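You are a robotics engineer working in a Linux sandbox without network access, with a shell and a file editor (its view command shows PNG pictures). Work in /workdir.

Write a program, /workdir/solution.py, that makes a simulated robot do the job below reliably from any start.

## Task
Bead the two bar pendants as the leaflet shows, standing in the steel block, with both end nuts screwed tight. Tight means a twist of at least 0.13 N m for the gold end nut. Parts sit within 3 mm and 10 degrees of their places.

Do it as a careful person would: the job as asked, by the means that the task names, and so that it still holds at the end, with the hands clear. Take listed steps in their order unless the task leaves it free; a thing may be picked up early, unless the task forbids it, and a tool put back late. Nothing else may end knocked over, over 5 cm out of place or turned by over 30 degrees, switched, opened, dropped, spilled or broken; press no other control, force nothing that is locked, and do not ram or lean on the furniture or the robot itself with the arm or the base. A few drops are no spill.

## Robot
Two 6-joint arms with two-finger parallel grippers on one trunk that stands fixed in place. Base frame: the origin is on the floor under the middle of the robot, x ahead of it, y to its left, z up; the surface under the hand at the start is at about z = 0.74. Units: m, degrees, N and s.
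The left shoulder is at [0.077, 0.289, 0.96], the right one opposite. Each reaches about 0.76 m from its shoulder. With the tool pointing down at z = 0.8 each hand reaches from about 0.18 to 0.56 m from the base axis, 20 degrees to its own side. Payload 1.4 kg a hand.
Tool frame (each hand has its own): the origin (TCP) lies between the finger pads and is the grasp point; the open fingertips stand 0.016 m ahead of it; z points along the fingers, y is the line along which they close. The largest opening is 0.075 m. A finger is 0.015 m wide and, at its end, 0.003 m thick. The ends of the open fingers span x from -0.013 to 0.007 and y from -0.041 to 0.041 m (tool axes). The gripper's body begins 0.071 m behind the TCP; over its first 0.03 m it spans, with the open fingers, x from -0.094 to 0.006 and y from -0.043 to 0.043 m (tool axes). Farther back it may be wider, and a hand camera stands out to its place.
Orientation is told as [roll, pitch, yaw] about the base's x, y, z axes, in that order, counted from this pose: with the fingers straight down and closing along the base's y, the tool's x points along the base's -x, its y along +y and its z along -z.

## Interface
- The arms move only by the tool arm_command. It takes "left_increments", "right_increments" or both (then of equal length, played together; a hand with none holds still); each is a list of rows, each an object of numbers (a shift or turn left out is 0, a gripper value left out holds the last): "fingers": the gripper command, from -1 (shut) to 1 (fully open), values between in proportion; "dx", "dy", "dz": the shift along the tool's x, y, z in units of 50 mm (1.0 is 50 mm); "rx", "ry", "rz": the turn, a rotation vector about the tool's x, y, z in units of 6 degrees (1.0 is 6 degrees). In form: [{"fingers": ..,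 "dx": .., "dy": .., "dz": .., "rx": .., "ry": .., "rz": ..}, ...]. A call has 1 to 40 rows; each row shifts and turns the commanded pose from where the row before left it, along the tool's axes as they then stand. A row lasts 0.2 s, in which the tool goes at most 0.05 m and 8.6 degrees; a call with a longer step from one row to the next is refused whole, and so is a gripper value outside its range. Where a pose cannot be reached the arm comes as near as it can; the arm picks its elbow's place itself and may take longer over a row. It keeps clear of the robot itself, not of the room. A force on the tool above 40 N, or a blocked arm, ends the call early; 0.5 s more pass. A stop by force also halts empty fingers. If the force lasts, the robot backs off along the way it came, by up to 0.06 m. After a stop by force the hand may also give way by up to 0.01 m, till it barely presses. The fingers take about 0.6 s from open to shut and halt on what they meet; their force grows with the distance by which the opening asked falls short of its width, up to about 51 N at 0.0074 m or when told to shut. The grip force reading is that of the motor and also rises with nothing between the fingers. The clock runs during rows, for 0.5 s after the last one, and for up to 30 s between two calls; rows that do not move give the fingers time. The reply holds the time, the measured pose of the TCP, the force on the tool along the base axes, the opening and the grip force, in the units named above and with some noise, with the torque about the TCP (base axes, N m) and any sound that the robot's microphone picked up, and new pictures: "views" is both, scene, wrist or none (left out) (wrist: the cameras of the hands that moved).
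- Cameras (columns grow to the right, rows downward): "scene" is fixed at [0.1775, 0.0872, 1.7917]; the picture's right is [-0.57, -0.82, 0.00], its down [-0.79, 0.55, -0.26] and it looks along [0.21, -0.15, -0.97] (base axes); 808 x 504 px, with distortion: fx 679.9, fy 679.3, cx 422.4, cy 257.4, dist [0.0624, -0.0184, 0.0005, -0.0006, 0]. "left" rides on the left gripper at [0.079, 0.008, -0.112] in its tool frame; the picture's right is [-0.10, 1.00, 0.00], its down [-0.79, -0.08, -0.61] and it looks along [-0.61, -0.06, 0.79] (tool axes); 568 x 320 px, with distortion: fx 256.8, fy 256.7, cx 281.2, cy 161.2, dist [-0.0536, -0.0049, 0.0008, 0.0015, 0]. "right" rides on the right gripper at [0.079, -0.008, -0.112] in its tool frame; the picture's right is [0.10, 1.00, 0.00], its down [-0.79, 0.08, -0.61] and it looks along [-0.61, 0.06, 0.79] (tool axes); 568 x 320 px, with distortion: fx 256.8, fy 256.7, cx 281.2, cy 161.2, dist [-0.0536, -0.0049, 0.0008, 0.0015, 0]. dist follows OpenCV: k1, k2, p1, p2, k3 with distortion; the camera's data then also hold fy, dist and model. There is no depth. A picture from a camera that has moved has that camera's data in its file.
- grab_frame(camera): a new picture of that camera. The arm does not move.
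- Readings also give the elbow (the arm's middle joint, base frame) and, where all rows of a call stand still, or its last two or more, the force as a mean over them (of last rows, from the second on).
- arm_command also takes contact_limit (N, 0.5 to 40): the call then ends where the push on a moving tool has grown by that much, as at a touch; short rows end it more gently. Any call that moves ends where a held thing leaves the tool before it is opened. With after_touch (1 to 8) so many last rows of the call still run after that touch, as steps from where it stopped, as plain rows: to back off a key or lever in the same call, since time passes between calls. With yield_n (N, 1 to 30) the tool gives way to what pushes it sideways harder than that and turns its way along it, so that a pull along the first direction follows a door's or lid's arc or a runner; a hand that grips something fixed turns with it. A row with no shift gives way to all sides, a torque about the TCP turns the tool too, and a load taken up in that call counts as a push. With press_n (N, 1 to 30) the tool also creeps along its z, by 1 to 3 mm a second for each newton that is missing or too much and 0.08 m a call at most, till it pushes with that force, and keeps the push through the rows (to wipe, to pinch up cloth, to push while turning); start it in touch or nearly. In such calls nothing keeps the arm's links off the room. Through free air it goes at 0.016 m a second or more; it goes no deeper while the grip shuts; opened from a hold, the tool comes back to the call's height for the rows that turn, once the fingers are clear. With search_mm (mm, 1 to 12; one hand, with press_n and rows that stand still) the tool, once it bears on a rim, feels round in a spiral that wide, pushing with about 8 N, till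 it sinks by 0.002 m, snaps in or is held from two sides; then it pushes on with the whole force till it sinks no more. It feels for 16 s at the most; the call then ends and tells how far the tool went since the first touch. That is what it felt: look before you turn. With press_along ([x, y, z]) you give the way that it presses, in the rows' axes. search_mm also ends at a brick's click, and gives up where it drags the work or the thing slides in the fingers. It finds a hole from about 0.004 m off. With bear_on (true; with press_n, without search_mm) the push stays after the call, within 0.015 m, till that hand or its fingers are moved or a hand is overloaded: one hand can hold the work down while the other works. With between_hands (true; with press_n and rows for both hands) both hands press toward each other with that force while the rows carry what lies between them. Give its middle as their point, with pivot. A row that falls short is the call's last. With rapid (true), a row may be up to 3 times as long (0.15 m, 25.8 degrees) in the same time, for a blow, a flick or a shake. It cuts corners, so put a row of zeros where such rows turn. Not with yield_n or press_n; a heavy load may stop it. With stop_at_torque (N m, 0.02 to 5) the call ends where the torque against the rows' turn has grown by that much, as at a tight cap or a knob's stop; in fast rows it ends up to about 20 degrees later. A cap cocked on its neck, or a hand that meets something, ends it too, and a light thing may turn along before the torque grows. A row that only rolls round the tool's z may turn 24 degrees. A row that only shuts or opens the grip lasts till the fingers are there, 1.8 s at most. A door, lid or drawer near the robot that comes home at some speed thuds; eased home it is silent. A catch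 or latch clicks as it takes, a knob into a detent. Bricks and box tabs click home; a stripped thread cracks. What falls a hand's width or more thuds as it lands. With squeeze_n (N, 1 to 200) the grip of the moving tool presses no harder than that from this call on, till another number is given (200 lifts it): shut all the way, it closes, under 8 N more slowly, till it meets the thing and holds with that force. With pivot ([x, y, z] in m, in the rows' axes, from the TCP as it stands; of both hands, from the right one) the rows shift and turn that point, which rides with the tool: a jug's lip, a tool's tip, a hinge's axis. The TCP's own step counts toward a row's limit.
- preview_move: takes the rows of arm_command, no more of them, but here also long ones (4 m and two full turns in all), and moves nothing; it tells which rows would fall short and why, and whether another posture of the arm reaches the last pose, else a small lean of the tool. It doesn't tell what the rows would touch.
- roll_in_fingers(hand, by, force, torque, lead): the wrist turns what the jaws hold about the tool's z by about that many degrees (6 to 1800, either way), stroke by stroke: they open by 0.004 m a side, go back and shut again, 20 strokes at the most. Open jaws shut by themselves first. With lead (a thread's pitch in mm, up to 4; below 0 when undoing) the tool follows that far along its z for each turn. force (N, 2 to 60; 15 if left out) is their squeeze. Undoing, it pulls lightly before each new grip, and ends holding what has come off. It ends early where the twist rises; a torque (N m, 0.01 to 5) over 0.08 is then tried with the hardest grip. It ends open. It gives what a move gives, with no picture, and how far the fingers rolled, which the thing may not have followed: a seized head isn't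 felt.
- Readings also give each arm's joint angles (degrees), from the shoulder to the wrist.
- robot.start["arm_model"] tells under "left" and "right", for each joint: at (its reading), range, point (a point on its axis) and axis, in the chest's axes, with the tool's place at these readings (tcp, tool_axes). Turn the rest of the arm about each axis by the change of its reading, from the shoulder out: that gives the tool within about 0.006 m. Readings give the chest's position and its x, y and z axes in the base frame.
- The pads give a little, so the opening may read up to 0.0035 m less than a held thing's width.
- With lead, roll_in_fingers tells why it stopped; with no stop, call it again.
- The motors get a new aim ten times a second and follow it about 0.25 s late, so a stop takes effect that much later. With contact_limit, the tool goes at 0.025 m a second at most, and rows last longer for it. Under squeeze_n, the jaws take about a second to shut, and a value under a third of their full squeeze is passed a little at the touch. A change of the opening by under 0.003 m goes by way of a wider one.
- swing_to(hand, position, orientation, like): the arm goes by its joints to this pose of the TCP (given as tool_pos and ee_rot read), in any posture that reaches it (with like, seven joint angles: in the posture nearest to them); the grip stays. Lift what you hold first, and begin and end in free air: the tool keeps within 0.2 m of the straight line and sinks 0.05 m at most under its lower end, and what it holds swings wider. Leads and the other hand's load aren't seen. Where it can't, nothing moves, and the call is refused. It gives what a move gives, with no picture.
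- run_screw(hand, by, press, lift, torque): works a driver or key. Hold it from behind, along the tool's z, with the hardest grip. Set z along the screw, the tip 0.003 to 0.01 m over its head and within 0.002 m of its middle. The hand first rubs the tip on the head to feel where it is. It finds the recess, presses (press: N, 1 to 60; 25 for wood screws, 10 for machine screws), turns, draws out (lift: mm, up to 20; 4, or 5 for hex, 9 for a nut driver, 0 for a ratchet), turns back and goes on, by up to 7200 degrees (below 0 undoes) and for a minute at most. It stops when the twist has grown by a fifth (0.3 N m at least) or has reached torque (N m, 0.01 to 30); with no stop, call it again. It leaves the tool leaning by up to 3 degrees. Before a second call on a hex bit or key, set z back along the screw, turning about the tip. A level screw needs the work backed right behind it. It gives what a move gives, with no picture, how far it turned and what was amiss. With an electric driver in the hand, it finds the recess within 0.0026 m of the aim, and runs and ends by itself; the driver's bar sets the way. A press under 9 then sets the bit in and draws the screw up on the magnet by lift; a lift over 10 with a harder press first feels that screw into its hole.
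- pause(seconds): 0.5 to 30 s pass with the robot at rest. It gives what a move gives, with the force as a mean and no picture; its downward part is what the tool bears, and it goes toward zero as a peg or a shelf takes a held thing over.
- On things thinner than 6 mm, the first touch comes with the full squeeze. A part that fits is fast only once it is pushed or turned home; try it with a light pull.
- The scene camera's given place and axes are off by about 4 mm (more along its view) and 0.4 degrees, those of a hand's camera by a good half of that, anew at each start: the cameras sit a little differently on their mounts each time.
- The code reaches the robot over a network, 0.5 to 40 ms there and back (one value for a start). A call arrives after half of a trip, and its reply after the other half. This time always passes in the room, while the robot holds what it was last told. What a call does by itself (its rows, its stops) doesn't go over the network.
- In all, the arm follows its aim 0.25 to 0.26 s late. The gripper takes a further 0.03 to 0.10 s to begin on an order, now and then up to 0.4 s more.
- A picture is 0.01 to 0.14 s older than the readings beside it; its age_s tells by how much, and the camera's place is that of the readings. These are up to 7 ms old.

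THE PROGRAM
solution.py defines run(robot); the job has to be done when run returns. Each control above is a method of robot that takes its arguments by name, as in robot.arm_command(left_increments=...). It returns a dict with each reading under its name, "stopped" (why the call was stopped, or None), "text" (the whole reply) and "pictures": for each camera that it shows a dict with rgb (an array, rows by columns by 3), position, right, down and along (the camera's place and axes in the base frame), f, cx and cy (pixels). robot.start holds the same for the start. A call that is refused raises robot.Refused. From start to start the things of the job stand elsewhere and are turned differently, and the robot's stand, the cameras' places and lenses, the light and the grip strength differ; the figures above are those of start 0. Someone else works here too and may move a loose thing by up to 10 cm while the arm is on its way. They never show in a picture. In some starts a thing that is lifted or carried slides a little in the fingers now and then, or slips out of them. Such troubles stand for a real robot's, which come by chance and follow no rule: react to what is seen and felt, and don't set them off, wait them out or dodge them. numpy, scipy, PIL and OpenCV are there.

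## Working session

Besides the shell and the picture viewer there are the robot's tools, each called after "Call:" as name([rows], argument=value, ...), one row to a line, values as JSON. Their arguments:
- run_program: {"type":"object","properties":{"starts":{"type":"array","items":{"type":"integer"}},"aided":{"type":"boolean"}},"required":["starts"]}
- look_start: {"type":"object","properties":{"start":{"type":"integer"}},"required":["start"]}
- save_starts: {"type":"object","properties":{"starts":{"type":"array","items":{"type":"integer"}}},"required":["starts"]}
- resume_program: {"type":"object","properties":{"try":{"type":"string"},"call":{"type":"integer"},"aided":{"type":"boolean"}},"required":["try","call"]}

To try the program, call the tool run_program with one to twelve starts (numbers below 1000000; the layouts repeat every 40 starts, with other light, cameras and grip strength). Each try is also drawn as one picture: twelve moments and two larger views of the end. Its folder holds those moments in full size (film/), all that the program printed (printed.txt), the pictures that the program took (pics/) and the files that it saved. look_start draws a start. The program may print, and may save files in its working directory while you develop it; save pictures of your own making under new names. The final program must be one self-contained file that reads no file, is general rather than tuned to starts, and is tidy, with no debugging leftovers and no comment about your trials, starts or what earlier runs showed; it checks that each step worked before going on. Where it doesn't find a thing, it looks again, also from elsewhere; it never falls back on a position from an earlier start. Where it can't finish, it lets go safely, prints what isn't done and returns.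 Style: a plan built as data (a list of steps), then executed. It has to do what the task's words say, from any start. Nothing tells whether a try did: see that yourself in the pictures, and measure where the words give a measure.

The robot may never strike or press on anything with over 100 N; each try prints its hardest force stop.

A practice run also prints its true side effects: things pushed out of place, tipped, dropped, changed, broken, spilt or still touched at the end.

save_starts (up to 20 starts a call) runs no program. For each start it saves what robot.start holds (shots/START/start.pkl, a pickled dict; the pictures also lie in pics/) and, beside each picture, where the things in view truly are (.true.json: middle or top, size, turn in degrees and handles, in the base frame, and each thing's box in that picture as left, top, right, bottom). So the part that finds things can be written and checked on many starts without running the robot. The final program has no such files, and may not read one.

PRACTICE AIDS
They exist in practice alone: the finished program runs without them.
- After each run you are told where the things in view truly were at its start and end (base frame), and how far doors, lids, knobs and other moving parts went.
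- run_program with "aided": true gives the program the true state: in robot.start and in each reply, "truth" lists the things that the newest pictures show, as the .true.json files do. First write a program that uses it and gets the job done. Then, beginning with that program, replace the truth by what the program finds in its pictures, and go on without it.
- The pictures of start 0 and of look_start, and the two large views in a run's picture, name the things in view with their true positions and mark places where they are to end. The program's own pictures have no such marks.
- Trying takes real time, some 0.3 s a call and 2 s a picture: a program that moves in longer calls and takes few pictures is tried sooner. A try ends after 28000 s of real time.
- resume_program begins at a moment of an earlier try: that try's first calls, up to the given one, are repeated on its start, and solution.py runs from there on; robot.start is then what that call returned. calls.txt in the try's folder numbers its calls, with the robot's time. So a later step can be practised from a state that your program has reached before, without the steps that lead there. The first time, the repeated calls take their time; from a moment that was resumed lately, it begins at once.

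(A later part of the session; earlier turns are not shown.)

```bash
cd /workdir; cat src/00_head.py src/10_geometry.py src/20_camera.py
```

```text
"""Bead two bar pendants, standing in the steel block, and screw their end nuts tight."""
import copy
from collections import Counter, namedtuple
from contextlib import suppress
from itertools import cycle, dropwhile, product

import cv2
import numpy as np
from scipy.optimize import linear_sum_assignment
from scipy.spatial.transform import Rotation

UP = np.array([0.0, 0.0, 1.0])
HANDS = ("left", "right")


class Trouble(Exception):
    """A step did not work."""
# ---------------------------------------------------------------- geometry

DOWN = np.diag([-1.0, 1.0, -1.0])


def rot_x(a):
    c, s = np.cos(a), np.sin(a)
    return np.array([[1, 0, 0], [0, c, -s], [0, s, c]])


def rot_y(a):
    c, s = np.cos(a), np.sin(a)
    return np.array([[c, 0, s], [0, 1, 0], [-s, 0, c]])


def rot_z(a):
    c, s = np.cos(a), np.sin(a)
    return np.array([[c, -s, 0], [s, c, 0], [0, 0, 1]])


def rot(vector):
    return cv2.Rodrigues(np.array(vector, float))[0]


def rot_vector(matrix):
    return Rotation.from_matrix(matrix).as_rotvec()


def norm(v):
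    return np.linalg.norm(v, axis=-1)


def unit(v):
    return np.asarray(v) / np.maximum(norm(v), 1e-12)[..., None]


def flat(v):
    return np.asarray(v) * [1, 1, 0]


def angle_between(a, b):
    return np.degrees(np.arccos(np.clip(unit(a) @ unit(b), -1, 1)))


def turn_between(a, b):
    """The least rotation that takes direction a to direction b."""
    return rot(unit(np.cross(a, b)) * np.radians(angle_between(a, b)))


def attitude(yaw, lean):
    """Tool axes with the camera facing along yaw and the fingers leaning that way (degrees)."""
    return rot_z(np.radians(yaw)) @ rot_y(-np.radians(lean)) @ DOWN


def yaw_and_lean(R):
    yaw = np.arctan2(-R[0, 1], R[1, 1])
    return np.degrees(yaw), np.degrees(np.arctan2(-R[2, 0], -R[2, 2]))


def pose_for(point, place, R):
    """The pose that brings a point of the tool to a place."""
    return place - R @ point, R


def box_distance(beyond):
    """Distance from a box, given how far a point is beyond it along each axis."""
    return norm(np.maximum(beyond, 0)) + np.minimum(beyond.max(-1), 0)


def between(a, b, t):
    """The pose a fraction t of the way from pose a to pose b."""
    return a[0] + t * (b[0] - a[0]), rot(t * rot_vector(b[1] @ a[1].T)) @ a[1]


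# ---------------------------------------------------------------- kinematics

BASE = {"left": np.array([0.06, 0.3, 0.96]), "right": np.array([0.06, -0.3, 0.96])}
SHOULDER = np.array([0.02, 0, 0])
UPPER_ARM = np.array([0, 0, 0.264])
FOREARM = np.array([0.245, 0, 0.06])
WRIST = np.array([0, 0, -0.074])
WRIST_TO_TCP = np.array([0.044, 0, 0.1663])
JOINT_SIGNS = {"left": np.array([-1, 1, 1, 1, 1, 1]), "right": np.array([1, 1, 1, 1, -1, -1])}
JOINT_ZEROS = np.array([0, 0, 90, 90, 90, 0])
JOINT_LOW = np.radians([-140, -88, -70, -178, -88, -118])
JOINT_HIGH = np.radians([140, 118, 85, -2, 88, 118])


def chain(hand, q):
    """Places of shoulder, elbow, forearm's end, wrist and TCP; the wrist's and the tool's axes."""
    turn = rot_z(q[0])
    shoulder = BASE[hand] + turn @ SHOULDER
    elbow = shoulder + turn @ rot_y(q[1]) @ UPPER_ARM
    fore = elbow + turn @ rot_y(q[1] + q[2]) @ FOREARM
    wrist_axes = turn @ rot_y(q[1] + q[2] + q[3])
    wrist = fore + wrist_axes @ WRIST
    axes = wrist_axes @ rot_x(q[4]) @ rot_z(q[5]) @ DOWN
    return np.array([shoulder, elbow, fore, wrist, wrist + axes @ WRIST_TO_TCP]), wrist_axes, axes


def forward(hand, q):
    points, _, axes = chain(hand, q)
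    return points[4], axes


def inverse(hand, pose):
    """Joint angles for a pose; out of reach, the elbow comes out straight, beyond its limit."""
    wrist = pose[0] - pose[1] @ WRIST_TO_TCP - BASE[hand]
    turn = np.arctan2(wrist[1], wrist[0])
    m = rot_z(-turn) @ pose[1] @ DOWN
    pitch = np.arctan2(m[0, 2], m[2, 2])
    end = rot_z(-turn) @ wrist - rot_y(pitch) @ WRIST - SHOULDER
    a, b = norm(UPPER_ARM), norm(FOREARM)
    bend = np.arccos(np.clip((end @ end - a * a - b * b) / (2 * a * b), -1, 1))
    lift = np.arctan2(end[0], end[2]) - np.arctan2(b * np.sin(bend), a + b * np.cos(bend))
    elbow = bend - np.arctan2(FOREARM[0], FOREARM[2])
    return np.array([turn, lift, elbow, pitch - lift - elbow,
                     np.arcsin(np.clip(-m[1, 2], -1, 1)), np.arctan2(m[1, 0], m[1, 1])])


def jacobian(hand, q):
    """Shift and turn of the tool for each joint."""
    points, wrist_axes, axes = chain(hand, q)
    side = wrist_axes[:, 1]
    spins = np.array([UP, side, side, side, wrist_axes[:, 0], -axes[:, 2]])
    pivots = np.array([BASE[hand], *points[:4], points[3]])
    return np.vstack([np.cross(spins, points[4] - pivots).T, spins.T])


def gravity_load(hand, q):
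    """Rough torque of the arm's own weight on joints 2 to 5 (N m)."""
    points, wrist_axes, axes = chain(hand, q)
    centres = np.vstack([(points[:3] + points[1:4]) / 2, points[3] + 0.07 * axes[:, 2]])
    weights = np.array([12.0, 10.0, 8.0, 8.0])
    levers = [weights[i:] @ (centres[i:] - points[i]) for i in range(4)]
    spins = [wrist_axes[:, 1]] * 3 + [wrist_axes[:, 0]]
    return np.array([v[0] * s[1] - v[1] * s[0] for v, s in zip(levers, spins)])
# ---------------------------------------------------------------- pictures

def line_field(logs):
    """The direction of edges, at twice its angle, of about unit length along their crests."""
    image = cv2.GaussianBlur(2 * logs - logs.mean(2, keepdims=True), (0, 0), 0.7)
    gx, gy = (cv2.Sobel(image, cv2.CV_32F, *order) / 8 for order in ((1, 0), (0, 1)))
    xx, yy, xy = (gx * gx).mean(2), (gy * gy).mean(2), (gx * gy).mean(2)
    crest = cv2.dilate(xx + yy, np.ones((3, 3)))
    return np.dstack([yy - xx, -2 * xy]) / (crest + 0.01 ** 2)[..., None]


class View:
    """A picture with its camera's lens and pose."""

    def __init__(self, picture):
        self.rgb = picture["rgb"]
        self.light = ((self.rgb / 140.0) ** 1.3 / 1.3).astype(np.float32)
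        self.p = np.array(picture["position"], float)
        u, _, v = np.linalg.svd(np.array([picture["right"], picture["down"], picture["along"]]).T)
        self.R = u @ v
        self.f = np.array([picture["f"], picture.get("fy", picture["f"])])
        self.c = np.array([picture["cx"], picture["cy"]])
        self.dist = np.array(picture.get("dist", np.zeros(5)), float)
        self.hidden = np.zeros(self.rgb.shape[:2], bool)
        self.logs = np.log(self.rgb.astype(np.float32) + 15)
        self.lines = line_field(self.logs)
        round_patch = cv2.getStructuringElement(cv2.MORPH_ELLIPSE, (5, 5))
        self.matt = np.minimum(self.logs, cv2.morphologyEx(self.logs, cv2.MORPH_OPEN, round_patch) + 0.2)
        self.grey = None

    def at(self, p, R):
        view = copy.copy(self)
        view.p, view.R = p, R
        return view

    def nudged(self, d):
        return self.at(self.p + d[:3], rot(d[3:6]) @ self.R)

    def pixels(self, local):
        z = np.maximum(local[..., 2], 1e-3)
        x, y = np.clip(local[..., 0] / z, -1.7, 1.7), np.clip(local[..., 1] / z, -1.2, 1.2)
        k, r = self.dist, x * x + y * y
        g = 1 + k[0] * r + k[1] * r * r
        return np.stack([x * g + 2 * k[2] * x * y + k[3] * (r + 2 * x * x),
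                         y * g + k[2] * (r + 2 * y * y) + 2 * k[3] * x * y], -1) * self.f + self.c

    def project(self, points):
        return self.pixels((points - self.p) @ self.R)

    def depth(self, points):
        return (points - self.p) @ self.R[:, 2]

    def rays(self, uv):
        uv = np.asarray(uv, float)
        lens = np.array([[self.f[0], 0, self.c[0]], [0, self.f[1], self.c[1]], [0, 0, 1]])
        xy = cv2.undistortPoints(uv.reshape(-1, 1, 2), lens, self.dist).reshape(uv.shape)
        return unit(np.concatenate([xy, np.ones_like(xy[..., :1])], -1)) @ self.R.T

    def on_level(self, uv, z):
        rays = self.rays(uv)
        return self.p + rays * ((z - self.p[2]) / np.minimum(rays[..., 2], -1e-3))[..., None]

    def shows(self, points, margin=4):
        """Whether points lie in the picture and are not behind the hand."""
        uv = self.project(points)
        size = np.array(self.hidden.shape[::-1])
        inside = ((uv > margin) & (uv < size - 1 - margin)).all(-1) & (self.depth(points) > 0.03)
        at = np.clip(uv, 0, size - 1).round().astype(int)
        return inside & ~self.hidden[at[..., 1], at[..., 0]]


def sample(image, uv):
    """Bilinear values of an image at pixel places of any shape."""
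    places = uv.reshape(-1, 2).astype(np.float32)
    n = len(places)
    padded = np.vstack([places, np.zeros((1000 - n % 1000, 2), np.float32)])
    values = cv2.remap(image, padded.reshape(-1, 1000, 2), None, cv2.INTER_LINEAR,
                       borderMode=cv2.BORDER_REPLICATE)
    values = values.reshape(len(padded), -1)
    return values[:n].reshape(*uv.shape[:-1], values.shape[1])


def find_edges(image, uv, along, rise, reach):
    """For each expected edge point: the edge found across it, the normal and a weight.

    rise is 1 where the picture must get brighter along the normal, -1 where darker, else 0.
    """
    normal = along[:, ::-1] * [-1, 1]
    steps = np.arange(-reach - 1.5, reach + 1.6, 0.5)
    line = uv[:, None] + steps[:, None] * normal[:, None]
    profile = sum(sample(image, line + side * along[:, None]) for side in (-1.2, 0, 1.2)) / 3
    slope = profile[:, 4:] + profile[:, 3:-1] - profile[:, 1:-3] - profile[:, :-4]
    steps = steps[2:-2]
    strength = np.sqrt(slope.mean(2) ** 2 + 4 * slope.var(2)) / 3
    middle = strength[:, 1:-1]
    score = ((middle >= strength[:, 2:]) & (middle > strength[:, :-2])) * np.sqrt(middle)
    score = score * np.exp(-(steps[1:-1] / reach) ** 2) * (rise * slope[:, 1:-1].sum(2).T >= 0).T
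    best, rows = score.argmax(1) + 1, np.arange(len(uv))
    a, b, c = (strength[rows, best + i] for i in (-1, 0, 1))
    offset = steps[best] + np.clip(0.25 * (a - c) / np.minimum(a - 2 * b + c, -1e-6), -0.5, 0.5)
    contrast = b / (profile.mean((1, 2)) + 0.1) * (score.max(1) > 0)
    return uv + offset[:, None] * normal, normal, np.clip((contrast - 0.008) / 0.03, 0, 1)


def fit_edges(image, outline, prior, reaches, bias=0.15):
    """Fit a model's parameters, as changes from their expected values, to a picture's edges.

    outline(d) picks the edge points seen at parameters d; it returns a function that gives their
    pixels for any parameters, their directions in the picture, their rise, and the edge that each
    is on. Returns the parameters, the picture's information on them, and which points fit.
    """
    d, held = np.zeros(len(prior)), np.linalg.inv(prior)
    for reach in reaches:
        pixels, along, rise, edge = outline(d)
        if len(edge) < 4:
            return d, np.zeros_like(prior), np.zeros(len(edge), bool)
        uv = pixels(d)
        found, normal, trust = find_edges(image, uv, along, rise, reach)
        slopes = np.stack([((pixels(d + 1e-5 * e) - uv) * normal).sum(1) / 1e-5
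                           for e in np.eye(len(d))], 1)
        miss = ((uv - found) * normal).sum(1) - slopes @ d
        for narrowing in (2.5, 3.5, 5, 7):
            scale = max(0.45, reach / narrowing)
            weight = trust / (1 + ((miss + slopes @ d) / scale) ** 2) ** 2 / 0.4 ** 2
            weight /= 1 + 0.5 * bias ** 2 * np.bincount(edge, weight)[edge]
            information = slopes.T @ (weight[:, None] * slopes)
            d = -np.linalg.solve(information + held, slopes.T @ (weight * miss))
    return d, information, (abs(miss + slopes @ d) < 0.8) & (trust > 0.2)


# ---------------------------------------------------------------- the hand in its own camera

FINGER_OUTER = np.array([[6.6, 3.22, 13], [6.6, 4.49, 6], [6.55, 5.55, 0], [6.56, 6.96, -8],
                         [6.7, 7.67, -12], [6.8, 9.18, -16], [6.8, 14.2, -28],
                         [6.76, 20.06, -42]]) / 1000
FINGER_INNER = np.array([[-49.2, 2.22, -34], [-37, 1.46, -20], [-22.4, 0.45, -4],
                         [-15.24, 0.08, 4], [-9.8, 0.12, 10]]) / 1000
FINGER_END = np.array([[6.17, 1.0, 15.96], [6.17, 1.6, 15.96]]) / 1000
FINGER_SECTIONS = [(16, -6, 2.6), (-12, -30, 7.7), (-50, -68, 23), (-80, -90, 25)]
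MAX_OPENING = 0.0755


def nominal_mount(hand):
    """The camera's pose in the tool frame."""
    s = 1 if hand == "left" else -1
    along = unit([-0.6088, -0.0595 * s, 0.7911])
    down = unit(np.cross(along, [-0.0973 * s, 0.9952, 0]))
    return np.array([0.0796, 0.0078 * s, -0.1122]), np.array([np.cross(down, along), down, along]).T


def hand_hulls(opening):
    """Convex pieces of fingers and gripper body in the tool frame."""
    hulls = [np.array([[x, y, z] for x in (0.007, -0.094) for y in (-0.045, 0.045)
                       for z in (-0.066, -0.105)])]
    for side in (-1, 1):
        rings = [[[x / 1000, side * (opening / 2 + y / 1000), z / 1000]
                  for x in (6.7, far) for y in (0, thick)] for z, far, thick in FINGER_SECTIONS]
        hulls += [np.array(a + b) for a, b in zip(rings, rings[1:])]
    return hulls


def cover(view, hulls, grow):
    """Mask of the pixels that convex pieces cover."""
    mask = np.zeros(view.rgb.shape[:2], np.uint8)
    for hull in hulls:
        corners = cv2.convexHull((view.project(hull) * 8).round().astype(np.int32))
        cv2.fillConvexPoly(mask, corners, 1, shift=3)
    return cv2.dilate(mask, cv2.getStructuringElement(cv2.MORPH_ELLIPSE, (2 * grow + 1,) * 2)) > 0


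def fit_mount(view, opening, prior, reaches):
    """Correct a view, posed in the tool frame, by the outline of the empty fingers."""
    points, ahead, edges = [], [], []
    for side in (-1, 1):
        for line, count in ((FINGER_OUTER, 36), (FINGER_INNER, 24), (FINGER_END, 3)):
            line = (line + [0, opening / 2, 0]) * [1, side, 1]
            run = np.r_[0, np.cumsum(norm(np.diff(line, axis=0)))]
            along = np.array([np.interp(np.linspace(0, run[-1], count), run, c) for c in line.T]).T
            points.append(along)
            ahead.append(along + 1e-4 * unit(np.gradient(along, axis=0)))
            edges.append(np.full(count, len(edges)))
    points, ahead, edges = np.vstack(points), np.vstack(ahead), np.hstack(edges)

    def pixels(d):
        return view.nudged(d).project(points)

    def outline(d):
        return pixels, unit(view.nudged(d).project(ahead) - pixels(d)), 0, edges

    return fit_edges(view.light, outline, prior, reaches)
```

```bash
cd /workdir; cat src/30_fixtures.py src/35_parts.py src/37_survey.py
```

```text
# ---------------------------------------------------------------- board, block and stand

TABLE_Z, BOARD_Z, STAND_Z, BLOCK_Z = 0.74, 0.75, 0.7642, 0.776
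BOARD_HALF = np.array([0.11, 0.31])
STAND_HALF = np.array([0.016, 0.05])
BLOCK_HALF = np.array([0.032, 0.065])
SLOT_HALF = np.array([0.0024, 0.0065])
STAND_ON_BOARD = np.array([0.05, -0.2003, 0])
BLOCK_ON_BOARD = np.array([0.01, 0, 0])
SLOT_Y = {"left": 0.035, "right": -0.035}
BARS_IN_STAND = np.array([[0, 0.03, STAND_Z], [0, -0.03, STAND_Z]])
PINS = np.array([[x, y, BOARD_Z + 0.004] for x in (-0.055, 0, 0.055)
                 for y in (0.126, 0.174, 0.222, 0.27) if x < 0.05 or y > 0.2])
CORNERS = np.array([[-1, -1], [1, -1], [1, 1], [-1, 1]])
FIRST_BLOCK_EDGE = 40

# Rounded edges show a little off the box: (outward, upward) for near top, far top and foot.
BOARD_TRIM = np.array([[-0.8, -1.9], [0.3, -1.2], [0.2, 1.9]]) / 1000
STAND_TRIM = np.array([[-0.2, 0.0], [-0.15, 0.3], [-0.3, 0.4]]) / 1000
BLOCK_TRIM = np.array([[-0.25, -0.7], [-0.15, 0.0], [0.25, 0.7]]) / 1000


class Box:
    """An upright box; place is (x, y, yaw)."""

    def __init__(self, place, half, foot, top, trim=np.zeros((3, 2))):
        self.place, self.half, self.foot, self.top = np.array(place, float), half, foot, top
        self.R, self.trim = rot_z(place[2]), trim

    def point(self, local):
        return flat(self.place) + np.asarray(local) @ self.R.T

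    def local(self, points):
        return (points - flat(self.place)) @ self.R

    def place_of(self, offset):
        """The place of a box that stands in line with this one."""
        return self.point([*offset[:2], self.place[2]])

    def corners(self, z, trim=(0, 0)):
        return self.point(np.c_[CORNERS * (self.half + trim[0]), np.full(4, z + trim[1])])

    def outside(self, points):
        """Level distance from the footprint; below zero inside it."""
        return box_distance(abs(self.local(points)[..., :2]) - self.half)

    def distance(self, points):
        return box_distance(np.stack([self.outside(points), points[..., 2] - self.top], -1))

    def edges(self, eye):
        """The edges that show from a place, each with the rise of brightness across it."""
        near, far, foot = map(self.corners, (self.top, self.top, self.foot), self.trim)
        if self.foot == self.top:
            return [(far[i - 1], far[i], 1) for i in range(4)]
        facing = [np.cross(far[i] - far[i - 1], UP) @ (eye - far[i]) > 0 for i in range(4)]
        edges = []
        for i in range(4):
            if facing[i]:
                edges += [(near[i - 1], near[i], -1), (foot[i - 1], foot[i], 1)]
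            else:
                edges.append((far[i - 1], far[i], int(self.foot == TABLE_Z)))
            if facing[i] != facing[i - 1]:
                edges.append((foot[i - 1], far[i - 1], 0))
        return edges

    def hides(self, points, eye, margin=0.002):
        start = self.local(points)
        way = self.local(eye) - start + 1e-9
        a = (np.r_[-self.half, self.foot] - margin - start) / way
        b = (np.r_[self.half, self.top] + margin - start) / way
        enter, leave = np.minimum(a, b).max(-1), np.maximum(a, b).min(-1)
        return (enter < leave) & (leave > 0)


class Fixtures:
    """The board with the bars' stand on it, and the block."""

    def __init__(self, board, block=None):
        self.board = Box(board, BOARD_HALF, TABLE_Z, BOARD_Z, BOARD_TRIM)
        self.stand = Box(self.board.place_of(STAND_ON_BOARD), STAND_HALF, BOARD_Z, STAND_Z, STAND_TRIM)
        if block is None:
            block = self.board.place_of(BLOCK_ON_BOARD)
        self.block = Box(block, BLOCK_HALF, BOARD_Z, BLOCK_Z, BLOCK_TRIM)
        self.slots = {side: Box(self.block.place_of([0, y]), SLOT_HALF, BLOCK_Z, BLOCK_Z)
                      for side, y in SLOT_Y.items()}

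    def slot(self, side):
        return self.slots[side].point(UP * BLOCK_Z)

    def ground(self, points):
        """Height of the surface on which a part at these places rests."""
        z = np.full(np.shape(points)[:-1], TABLE_Z)
        for box in (self.board, self.stand, self.block):
            z = np.where(box.outside(points) < 0.0035, box.top, z)
        return z

    def edge_points(self, view, empty_slots=(), gap=4):
        """Points on the edges that a view shows: places, directions, rises, edge numbers."""
        boxes = [self.board, self.stand, self.block] + [self.slots[s] for s in empty_slots]
        t = np.linspace(0, 1, 100)
        rows = [np.zeros((0, 8))]
        for k, box in enumerate(boxes):
            for i, (a, b, rise) in enumerate(box.edges(view.p)):
                line = a + t[:, None] * (b - a)
                steps = norm(np.diff(view.project(line), axis=0)) * (view.depth(line[1:]) > 0.03)
                run = np.r_[0, np.cumsum(steps)]
                if run[-1] < 6:
                    continue
                n = max(1, int((run[-1] - 4) / gap))
                share = np.interp(2 + (np.arange(n) + 0.5) / n * (run[-1] - 4), run, t)
                line = a + share[:, None] * (b - a)
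                seen = view.shows(line)
                for other in (self.stand, self.block):
                    if other is not box and k < 3:
                        seen &= ~other.hides(line, view.p)
                rows.append(np.c_[line, np.tile([*unit(b - a), rise, 20 * k + i], (n, 1))][seen])
        rows = np.vstack(rows)
        points = rows[:, :3]
        along = unit(view.project(points + 1e-4 * rows[:, 3:6]) - view.project(points))
        return points, along, rows[:, 6], rows[:, 7].astype(int)


def edge_field(view, blur=1.5):
    """The picture's gradient, nearly of unit length on any clear edge."""
    grey = cv2.GaussianBlur(np.log(view.rgb.astype(np.float32) + 20).mean(2), (0, 0), blur)
    field = np.dstack([cv2.Sobel(grey, cv2.CV_32F, 1, 0), cv2.Sobel(grey, cv2.CV_32F, 0, 1)]) / 8
    field *= ~view.hidden[..., None]
    field[[0, -1]] = field[:, [0, -1]] = 0
    return field / (norm(field)[..., None] + 0.006)


def edge_support(field, uv, along):
    gradient = sample(field, uv)
    return (gradient ** 2).sum(-1) - 2 * (gradient * along).sum(-1) ** 2


def rough_turn(view, fixtures, span=32):
    """The turn of the camera that best lays the fixtures' edges on the picture's."""
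    whole = copy.copy(view)
    whole.hidden = np.zeros_like(view.hidden)
    points, along, _, edge = fixtures.edge_points(whole, gap=6)
    field, steps = edge_field(view), np.arange(-span, span + 1, 2.0) / view.f[0]
    best, turn = -np.inf, np.zeros(3)
    for roll in np.radians([-4.5, -3, -1.5, 0, 1.5, 3, 4.5]):
        turns = np.array([[a, b, roll] for a in steps for b in steps])
        uv = view.pixels((points - view.p) @ view.R @ Rotation.from_rotvec(turns).as_matrix())
        score = edge_support(field, uv, along) @ (1.0 + (edge >= FIRST_BLOCK_EDGE))
        if score.max() > best:
            best, turn = score.max(), turns[score.argmax()]
    return view.R @ turn


def fit_fixtures(view, fixtures, prior, reaches, empty_slots=(), start=np.zeros(9)):
    """Fit the camera's pose (six numbers) and the block's place (three) to a picture."""
    def outline(d):
        now = Fixtures(fixtures.board.place, fixtures.block.place + start[6:] + d[6:])
        points, along, rise, edge = now.edge_points(view.nudged(start + d), empty_slots)
        on_block = edge >= FIRST_BLOCK_EDGE
        in_block = now.block.local(points[on_block])

        def pixels(e):
            place = fixtures.block.place + start[6:] + e[6:]
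            points[on_block] = flat(place) + in_block @ rot_z(place[2]).T
            return view.nudged(start + e).project(points)

        return pixels, along, rise, edge

    d, information, fits = fit_edges(view.light, outline, prior, reaches)
    return start + d, information, fits


def board_guesses(view, count=3):
    """The likeliest places of the board in a picture: a dark slab, with the orange stand on it."""
    cell, half = 0.004, 96
    x, y = np.meshgrid(np.arange(-0.15, 1.02, cell), np.arange(-0.75, 0.75, cell), indexing="ij")
    plane = np.dstack([x, y, np.full_like(x, BOARD_Z)])
    logs = np.log(sample(view.rgb.astype(np.float32), view.project(plane)) + 20)
    seen = view.shows(plane).astype(np.uint8)

    def slopes(image, seen=None):
        image = cv2.GaussianBlur(image.astype(np.float32), (0, 0), 1.2)
        field = np.dstack([cv2.Sobel(image, cv2.CV_32F, 1, 0), cv2.Sobel(image, cv2.CV_32F, 0, 1)]) / 8
        if seen is not None:
            field *= cv2.erode(seen, np.ones((7, 7)))[..., None] / (norm(field)[..., None] + 0.02)
        return field

    field = np.dstack([slopes(-logs.mean(2), seen), slopes(logs[..., 0] - logs[..., 2], seen)])
    patch = np.dstack([*np.mgrid[-half:half + 1, -half:half + 1] * cell, np.zeros((2 * half + 1,) * 2)])
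    yaws, scores = np.radians(np.arange(-24, 24.1, 1.5)), []
    for yaw in yaws:
        fixtures = Fixtures([0, 0, yaw])
        board, stand = (np.clip(0.5 - box.outside(patch) / cell, 0, 1)
                        for box in (fixtures.board, fixtures.stand))
        scores.append(cv2.matchTemplate(field, np.dstack([slopes(board), slopes(stand)]), cv2.TM_CCORR))
    scores, guesses = np.array(scores), []
    for _ in range(count):
        k, i, j = np.unravel_index(scores.argmax(), scores.shape)
        guesses.append(np.array([x[i + half, 0], y[0, j + half], yaws[k]]))
        scores[:, max(i - 8, 0):i + 9, max(j - 8, 0):j + 9] = -np.inf
    return guesses
# ---------------------------------------------------------------- beads, nuts and bars

def rings(profile, count=40):
    """Points on a turned shape about z, from (radius, height) pairs in mm."""
    a = np.linspace(0, 2 * np.pi, count, endpoint=False)
    return np.vstack([np.c_[r * np.cos(a), r * np.sin(a), np.full(count, z)] for r, z in profile]) / 1000


def skin(profile):
    """Rows of point, normal, area and zone on a turned shape, from (radius, height, zone) in mm."""
    rows = []
    for (r0, z0, zone), (r1, z1, _) in zip(profile, profile[1:]):
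        length = np.hypot(r1 - r0, z1 - z0)
        n = max(1, round(length / 0.7))
        for t in (np.arange(n) + 0.5) / n:
            radius = r0 + t * (r1 - r0)
            count = max(4, int(2 * np.pi * radius))
            rows.append(np.c_[rings([(radius, z0 + t * (z1 - z0))], count),
                              unit(rings([(z1 - z0, r0 - r1)], count)),
                              np.tile([length * radius / n / count, zone], (count, 1))])
    return np.vstack(rows)


SIDE, FACE, LINER, BORE = range(4)
DOME = [(6.5 * np.cos(a), 1.5 + 6.5 * np.sin(a)) for a in np.linspace(0, 1.5, 8)]
Kind = namedtuple("Kind", "points half width squeeze skin")
BEAD = Kind(rings([(r, s * z) for r, z in ((5.3, 6), (6.4, 5.5), (7.1, 4.4), (7.4, 2)) for s in (-1, 1)]),
            0.006, 0.0137, 15,
            skin([(0, -6, BORE), (2.1, -6, LINER), (3.4, -6, FACE), (5.8, -6, SIDE), (6.7, -5.2, SIDE),
                  (7.2, -3, SIDE), (7.4, 0, SIDE), (7.2, 3, SIDE), (6.7, 5.2, SIDE), (5.8, 6, FACE),
                  (3.4, 6, LINER), (2.1, 6, BORE), (0, 6, BORE)]))
NUT = Kind(rings([(6.5, -8)] + DOME), 0.008, 0.0124, 20,
           skin([(0, -8, BORE), (2.1, -8, FACE), (6.3, -8, SIDE), (6.5, -7.6, SIDE)]
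                + [(r, z, SIDE) for r, z in DOME]))
BAR = Kind(rings([(7, -4.5), (7, 4.5)]), 0.0045, 0.013, 30, None)
TIP = Kind(rings([(1.5, -7.5), (1.5, -2.3), (0.9, -1.5)], 16), 0.003, 0.003, 0, None)
TAB_HALF, TAB_LENGTH, BAR_HEIGHT = np.array([0.002, 0.006, 0]), 0.012, 0.064
BAR_PIECES = [rings([(7, 4.5)]), rings([(1.5, 4.5), (1.5, 16)]),
              np.array(list(product((-2, 2), (-6, 6), (-16.5, -4.5)))) / 1000]
RESTING_TILTS = (0, 90, 129)
HELD_WIDTHS = (0.0095, 0.0165)


class Part:
    """A bead (named by its colour), a nut, or a bar, whose middle is taken to be its collar's."""

    def __init__(self, name, centre, axis=UP):
        self.name, self.centre, self.axis = name, np.array(centre, float), np.array(axis, float)
        self.kind = {"nut": NUT, "bar": BAR, "tip": TIP}.get(name, BEAD)
        self.inspected = False

    def moved(self, centre, axis=None):
        return Part(self.name, centre, self.axis if axis is None else axis)

    def resting(self, floor, tilt=0, azimuth=0):
        """The part at its place, at rest on a floor with its axis tilted toward an azimuth."""
        part = self.moved(self.centre, rot_z(np.radians(azimuth)) @ rot_y(np.radians(tilt)) @ UP)
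        return part.moved(flat(self.centre) + (floor + part.depth) * UP)

    def settled(self, floor):
        """The part as it comes to rest when it is let go on a floor."""
        tilt = min(self.tilt, 180 - self.tilt) if self.kind is BEAD else self.tilt
        tilt = min(RESTING_TILTS, key=lambda resting: abs(resting - tilt))
        return self.resting(floor, tilt, np.degrees(np.arctan2(self.axis[1], self.axis[0])))

    @property
    def tilt(self):
        return angle_between(self.axis, UP)

    @property
    def points(self):
        return self.centre + self.kind.points @ turn_between(UP, self.axis).T

    @property
    def pieces(self):
        """Convex pieces whose outlines show in a picture."""
        more = BAR_PIECES if self.kind is BAR else []
        return [self.points] + [self.centre + piece @ turn_between(UP, self.axis).T for piece in more]

    @property
    def depth(self):
        """How far its lowest point is below its middle."""
        return self.centre[2] - np.vstack(self.pieces)[:, 2].min()

    def balls(self):
        """Balls (x, y, z, radius) that take up its room."""
        balls = [np.r_[self.centre, 0.008]]
        if self.kind is BAR:
            balls += [np.r_[self.centre + h * self.axis, 0.004] for h in np.arange(0.008, 0.06, 0.005)]
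        return balls


def silhouette(view, points, gap=1.5):
    """Evenly spaced points on the outline of a convex shape, and its directions in the picture."""
    uv = view.project(points)
    loop = cv2.convexHull(uv.astype(np.float32), returnPoints=False)[:, 0]
    loop = np.r_[loop, loop[0]]
    run = np.r_[0, np.cumsum(norm(np.diff(uv[loop], axis=0)))]
    at = np.linspace(0, run[-1], max(12, int(run[-1] / gap)), endpoint=False)
    line = np.array([np.interp(at, run, c) for c in points[loop].T]).T
    uv = view.project(line)
    return line, unit(np.roll(uv, -1, 0) - np.roll(uv, 1, 0))


def circle(centre, axis, radius, count=16):
    return centre + rings([(1000 * radius, 0)], count) @ turn_between(UP, axis).T


def line_support(lines, uv, along):
    """How well the edges at pixel places run along given directions, from -1 to 1."""
    found, (x, y) = sample(lines, uv), np.moveaxis(along, -1, 0)
    return found[..., 0] * (x * x - y * y) + found[..., 1] * 2 * x * y


def likeness(view, part, shifts):
    """How well a picture shows a part's outline and bore, at each of many shifts from its place."""
    line, along = map(np.vstack, zip(*(silhouette(view, piece) for piece in part.pieces)))
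    places = line + shifts[:, None]
    seen = view.shows(places)
    support = line_support(view.lines, view.project(places), along)
    score = (support * seen).sum(1) / (0.7 * seen.sum(1) + 0.3 * len(line))
    facing = part.axis @ unit(view.p - part.centre)
    if part.kind is BEAD and abs(facing) > (0.3 if part.tilt < 15 else 0.6):
        end = part.centre + np.sign(facing) * BEAD.half * part.axis
        bore, liner, face = (sample(view.logs, view.project(circle(end, part.axis, r) + shifts[:, None])).mean(2)
                             for r in (0.0011, 0.0029, 0.0045))
        score += (0.25 * np.tanh((liner - bore) / 0.15).mean(1)
                  + 0.15 * np.tanh((liner - face) / 0.15).mean(1)) * view.shows(end + shifts)
    return score


def level_ways(view, place):
    """Level shifts that move a place by one unit across the line of sight."""
    ray = unit(place - view.p)
    ahead = unit(flat(ray))
    return np.array([ahead / max(-ray[2], 0.25), np.cross(UP, ahead)])


def search(view, part, spans, ways=None):
    """The part, shifted within spans along two ways to where it best fits a picture; and its likeness."""
    ways = level_ways(view, part.centre) if ways is None else ways
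    best = np.zeros(2)
    for reach, step in ((spans, 0.0005), ((0.0005, 0.0005), 0.000125)):
        grid = best + np.array(list(product(*(np.arange(-r, r + 1e-6, step) for r in reach))))
        score = likeness(view, part, grid @ ways) - 0.04 * norm(grid / spans) ** 2
        best = grid[score.argmax()]
    return part.moved(part.centre + best @ ways), score.max()


def shading_misfit(view, part):
    """What is left of a part's picture when each zone is given a colour, shaded by its normals."""
    rows, turn = part.kind.skin, turn_between(UP, part.axis).T
    points, normals = part.centre + rows[:, :3] @ turn, rows[:, 3:6] @ turn
    facing = normals @ unit(view.p - part.centre)
    weight = np.sqrt(np.where((facing > 0.25) & view.shows(points), facing * rows[:, 6], 1e-9))[:, None]
    terms = np.c_[normals, rows[:, 7:] == np.arange(4)] * weight
    seen = sample(view.matt, view.project(points)) * weight
    left = seen - terms @ np.linalg.lstsq(terms, seen, rcond=1e-3)[0]
    return (left ** 2).sum() / (weight ** 2).sum()


def resting_fits(views, part, floor):
    """(score, part) for each way in which a bead or a nut can rest, upright first."""
    ways = [(0, 0)] + list(product(RESTING_TILTS[1:], range(0, 360, 15)))
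    fits = []
    for tilt, azimuth in ways:
        found = [search(view, part.resting(floor, tilt, azimuth), (0.004, 0.004)) for view in views]
        scores = [score - 0.4 * np.log(shading_misfit(view, seen) + 0.001)
                  for view, (seen, score) in zip(views, found)]
        fits.append((np.mean(scores), found[0][0].moved(np.mean([seen.centre for seen, _ in found], 0))))
    return fits
# ---------------------------------------------------------------- finding the loose parts

# Against the grey board: logs of red over green, of blue over green, and of brightness.
COLOURS = {"red": (0.44, -0.05, -0.24), "green": (-0.16, -0.2, -0.32), "blue": (-0.03, 0.29, -0.23),
           "yellow": (0.13, -0.51, -0.09), "white": (0.01, -0.03, 0.3), "black": (0.09, -0.07, -0.45),
           "pink": (0.38, 0.12, 0.03), "purple": (0.16, 0.27, -0.11), "nut": (0.11, -0.25, 0.07)}
SURVEY_HALF = np.array([0.27, 0.48])
NEAREST_X = 0.15


def worth(view, fixtures, places):
    """How much a picture tells about places: near ones count more, hidden and far ones not at all."""
    seen = view.shows(places, 8)
    for box in (fixtures.block, fixtures.stand):
        seen &= ~box.hides(places, view.p)
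    weight = np.minimum(0.2 / norm(places - view.p), 1.2) ** 3
    return weight * seen * (weight > 0.05)


def board_grey(view, fixtures):
    """The board's colour in a picture, or None if too little of it shows."""
    grid = product(np.linspace(-0.1, 0.1, 15), np.linspace(-0.3, 0.3, 41), [BOARD_Z])
    spots = fixtures.board.point(np.array(list(grid)))
    spots = spots[worth(view, fixtures, spots) > 0]
    return np.median(sample(view.logs, view.project(spots)), 0) if len(spots) > 20 else None


def colour_at(view, centre):
    ray = unit(centre - view.p)
    disc = np.vstack([circle(centre, ray, radius, count)
                      for radius, count in ((0.0015, 6), (0.003, 12), (0.0042, 16), (0.0053, 20))])
    red, green, blue = np.median(sample(view.logs, view.project(disc)), 0) - view.grey
    return np.array([red - green, blue - green, (red + green + blue) / 3])


def colour_misfit(colour, name):
    usual = np.array(COLOURS[name])
    return (((colour - usual) / ([0.04, 0.04, 0.15] + abs(usual) * [0.15, 0.15, 0])) ** 2).sum()


def has_colour(view, part):
    """Whether a part shows in its own colour, and in no other that fits much better."""
    colour = colour_at(view, part.centre)
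    misfit = colour_misfit(colour, part.name)
    log("colour", part.name, colour, round(misfit, 1), min((round(colour_misfit(colour, n), 1), n) for n in COLOURS))
    return misfit < min(colour_misfit(colour, name) for name in COLOURS) + 8


def round_support(view, centres, radius=0.0072):
    """How well a picture shows the outline of a ball at each of many places."""
    local = (centres - view.p) @ view.R
    across = unit(np.cross(local, [0, 1, 0]))
    middle = view.pixels(local)
    u, v = ((view.pixels(local + radius * way) - middle)[:, None] for way in (across, unit(np.cross(local, across))))
    a = np.linspace(0, 2 * np.pi, 20, endpoint=False)[:, None]
    lines = cv2.GaussianBlur(view.lines * ~view.hidden[..., None], (0, 0), 0.7)
    return line_support(lines, middle[:, None] + np.cos(a) * u + np.sin(a) * v,
                        unit(np.cos(a) * v - np.sin(a) * u)).mean(1)


def round_places(views, fixtures, count=22):
    """The places where the pictures best agree on something round and of a bead's size."""
    x, y = np.meshgrid(*(np.arange(-half, half, 0.0015) for half in SURVEY_HALF), indexing="ij")
    grid = fixtures.board.point(np.dstack([x, y, 0 * x]))
    grid[..., 2] = fixtures.ground(grid) + 0.0065
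    total, weights = np.zeros_like(x), np.zeros_like(x)
    for view in views:
        weight, support = worth(view, fixtures, grid), np.zeros_like(x)
        support[weight > 0] = round_support(view, grid[weight > 0])
        total += weight * cv2.dilate(support, np.ones((3, 3)))
        weights += weight
    score = total / (weights + 0.15) * (grid[..., 0] > NEAREST_X) * (fixtures.stand.outside(grid) > 0.004)
    peaks = (score >= cv2.dilate(score, np.ones((13, 13)))) & (score > 0.08)
    return grid[peaks][np.argsort(-score[peaks])[:count]]


def sighting(views, fixtures, place):
    """The likeness, middle and colour of the bead or nut that best fits all pictures near a place."""
    weights = np.array([worth(view, fixtures, place) for view in views])
    views, weights = [view for view, weight in zip(views, weights) if weight], weights[weights > 0]
    if not views:
        return 0, place, np.zeros(3)
    steps = np.arange(-0.007, 0.0071, 0.001)
    shifts, floor, fits = np.array(list(product(steps, steps, [0]))), float(fixtures.ground(place)), []
    for name in ("bead", "nut"):
        part = Part(name, place).resting(floor)
        maps = [likeness(view, part, shifts).reshape(len(steps), -1) for view in views]
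        score = sum(w * (0.3 * m + 0.7 * cv2.dilate(m, np.ones((3, 3)))) for w, m in zip(weights, maps))
        fits.append((score.max() / (weights.sum() + 0.03), part.centre + shifts[score.argmax()]))
    score, centre = max(fits, key=lambda fit: fit[0])
    return score, centre, np.average([colour_at(view, centre) for view in views], 0, weights)


def find_bars(views, fixtures, count):
    """The bars that the stand most clearly holds."""
    def evidence(bar):
        weights = np.array([worth(view, fixtures, bar.centre + 0.01 * UP) for view in views])
        scores = [search(view, bar, (0.004, 0.004))[1] if weight else 0 for view, weight in zip(views, weights)]
        log("bar", np.array(scores), weights)
        return weights @ scores / (weights.sum() + 0.03)

    bars = [Part("bar", place + BAR.half * UP) for place in fixtures.board.point(STAND_ON_BOARD + BARS_IN_STAND)]
    return sorted(bars, key=evidence, reverse=True)[:count]


def find_parts(views, fixtures, names):
    """Share the names of the parts that should lie about among the places that show one."""
    sightings = []
    for seen in sorted((sighting(views, fixtures, place) for place in round_places(views, fixtures)),
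                       key=lambda seen: -seen[0]):
        if all(norm(flat(seen[1] - other[1])) > 0.011 for other in sightings):
            sightings.append(seen)
    gain = np.array([[10 * min(score, 0.7) - 2 - colour_misfit(colour, name) / 4 for name in names]
                     for score, _, colour in sightings]).reshape(-1, len(names)).clip(0)
    log("survey", *(f"{names[j]}:{sightings[i][0]:.2f}/{gain[i, j]:.1f}" for i, j in zip(*linear_sum_assignment(-gain))))
    return [Part(names[j], sightings[i][1]).resting(float(fixtures.ground(sightings[i][1])))
            for i, j in zip(*linear_sum_assignment(-gain)) if gain[i, j] > 0]
```

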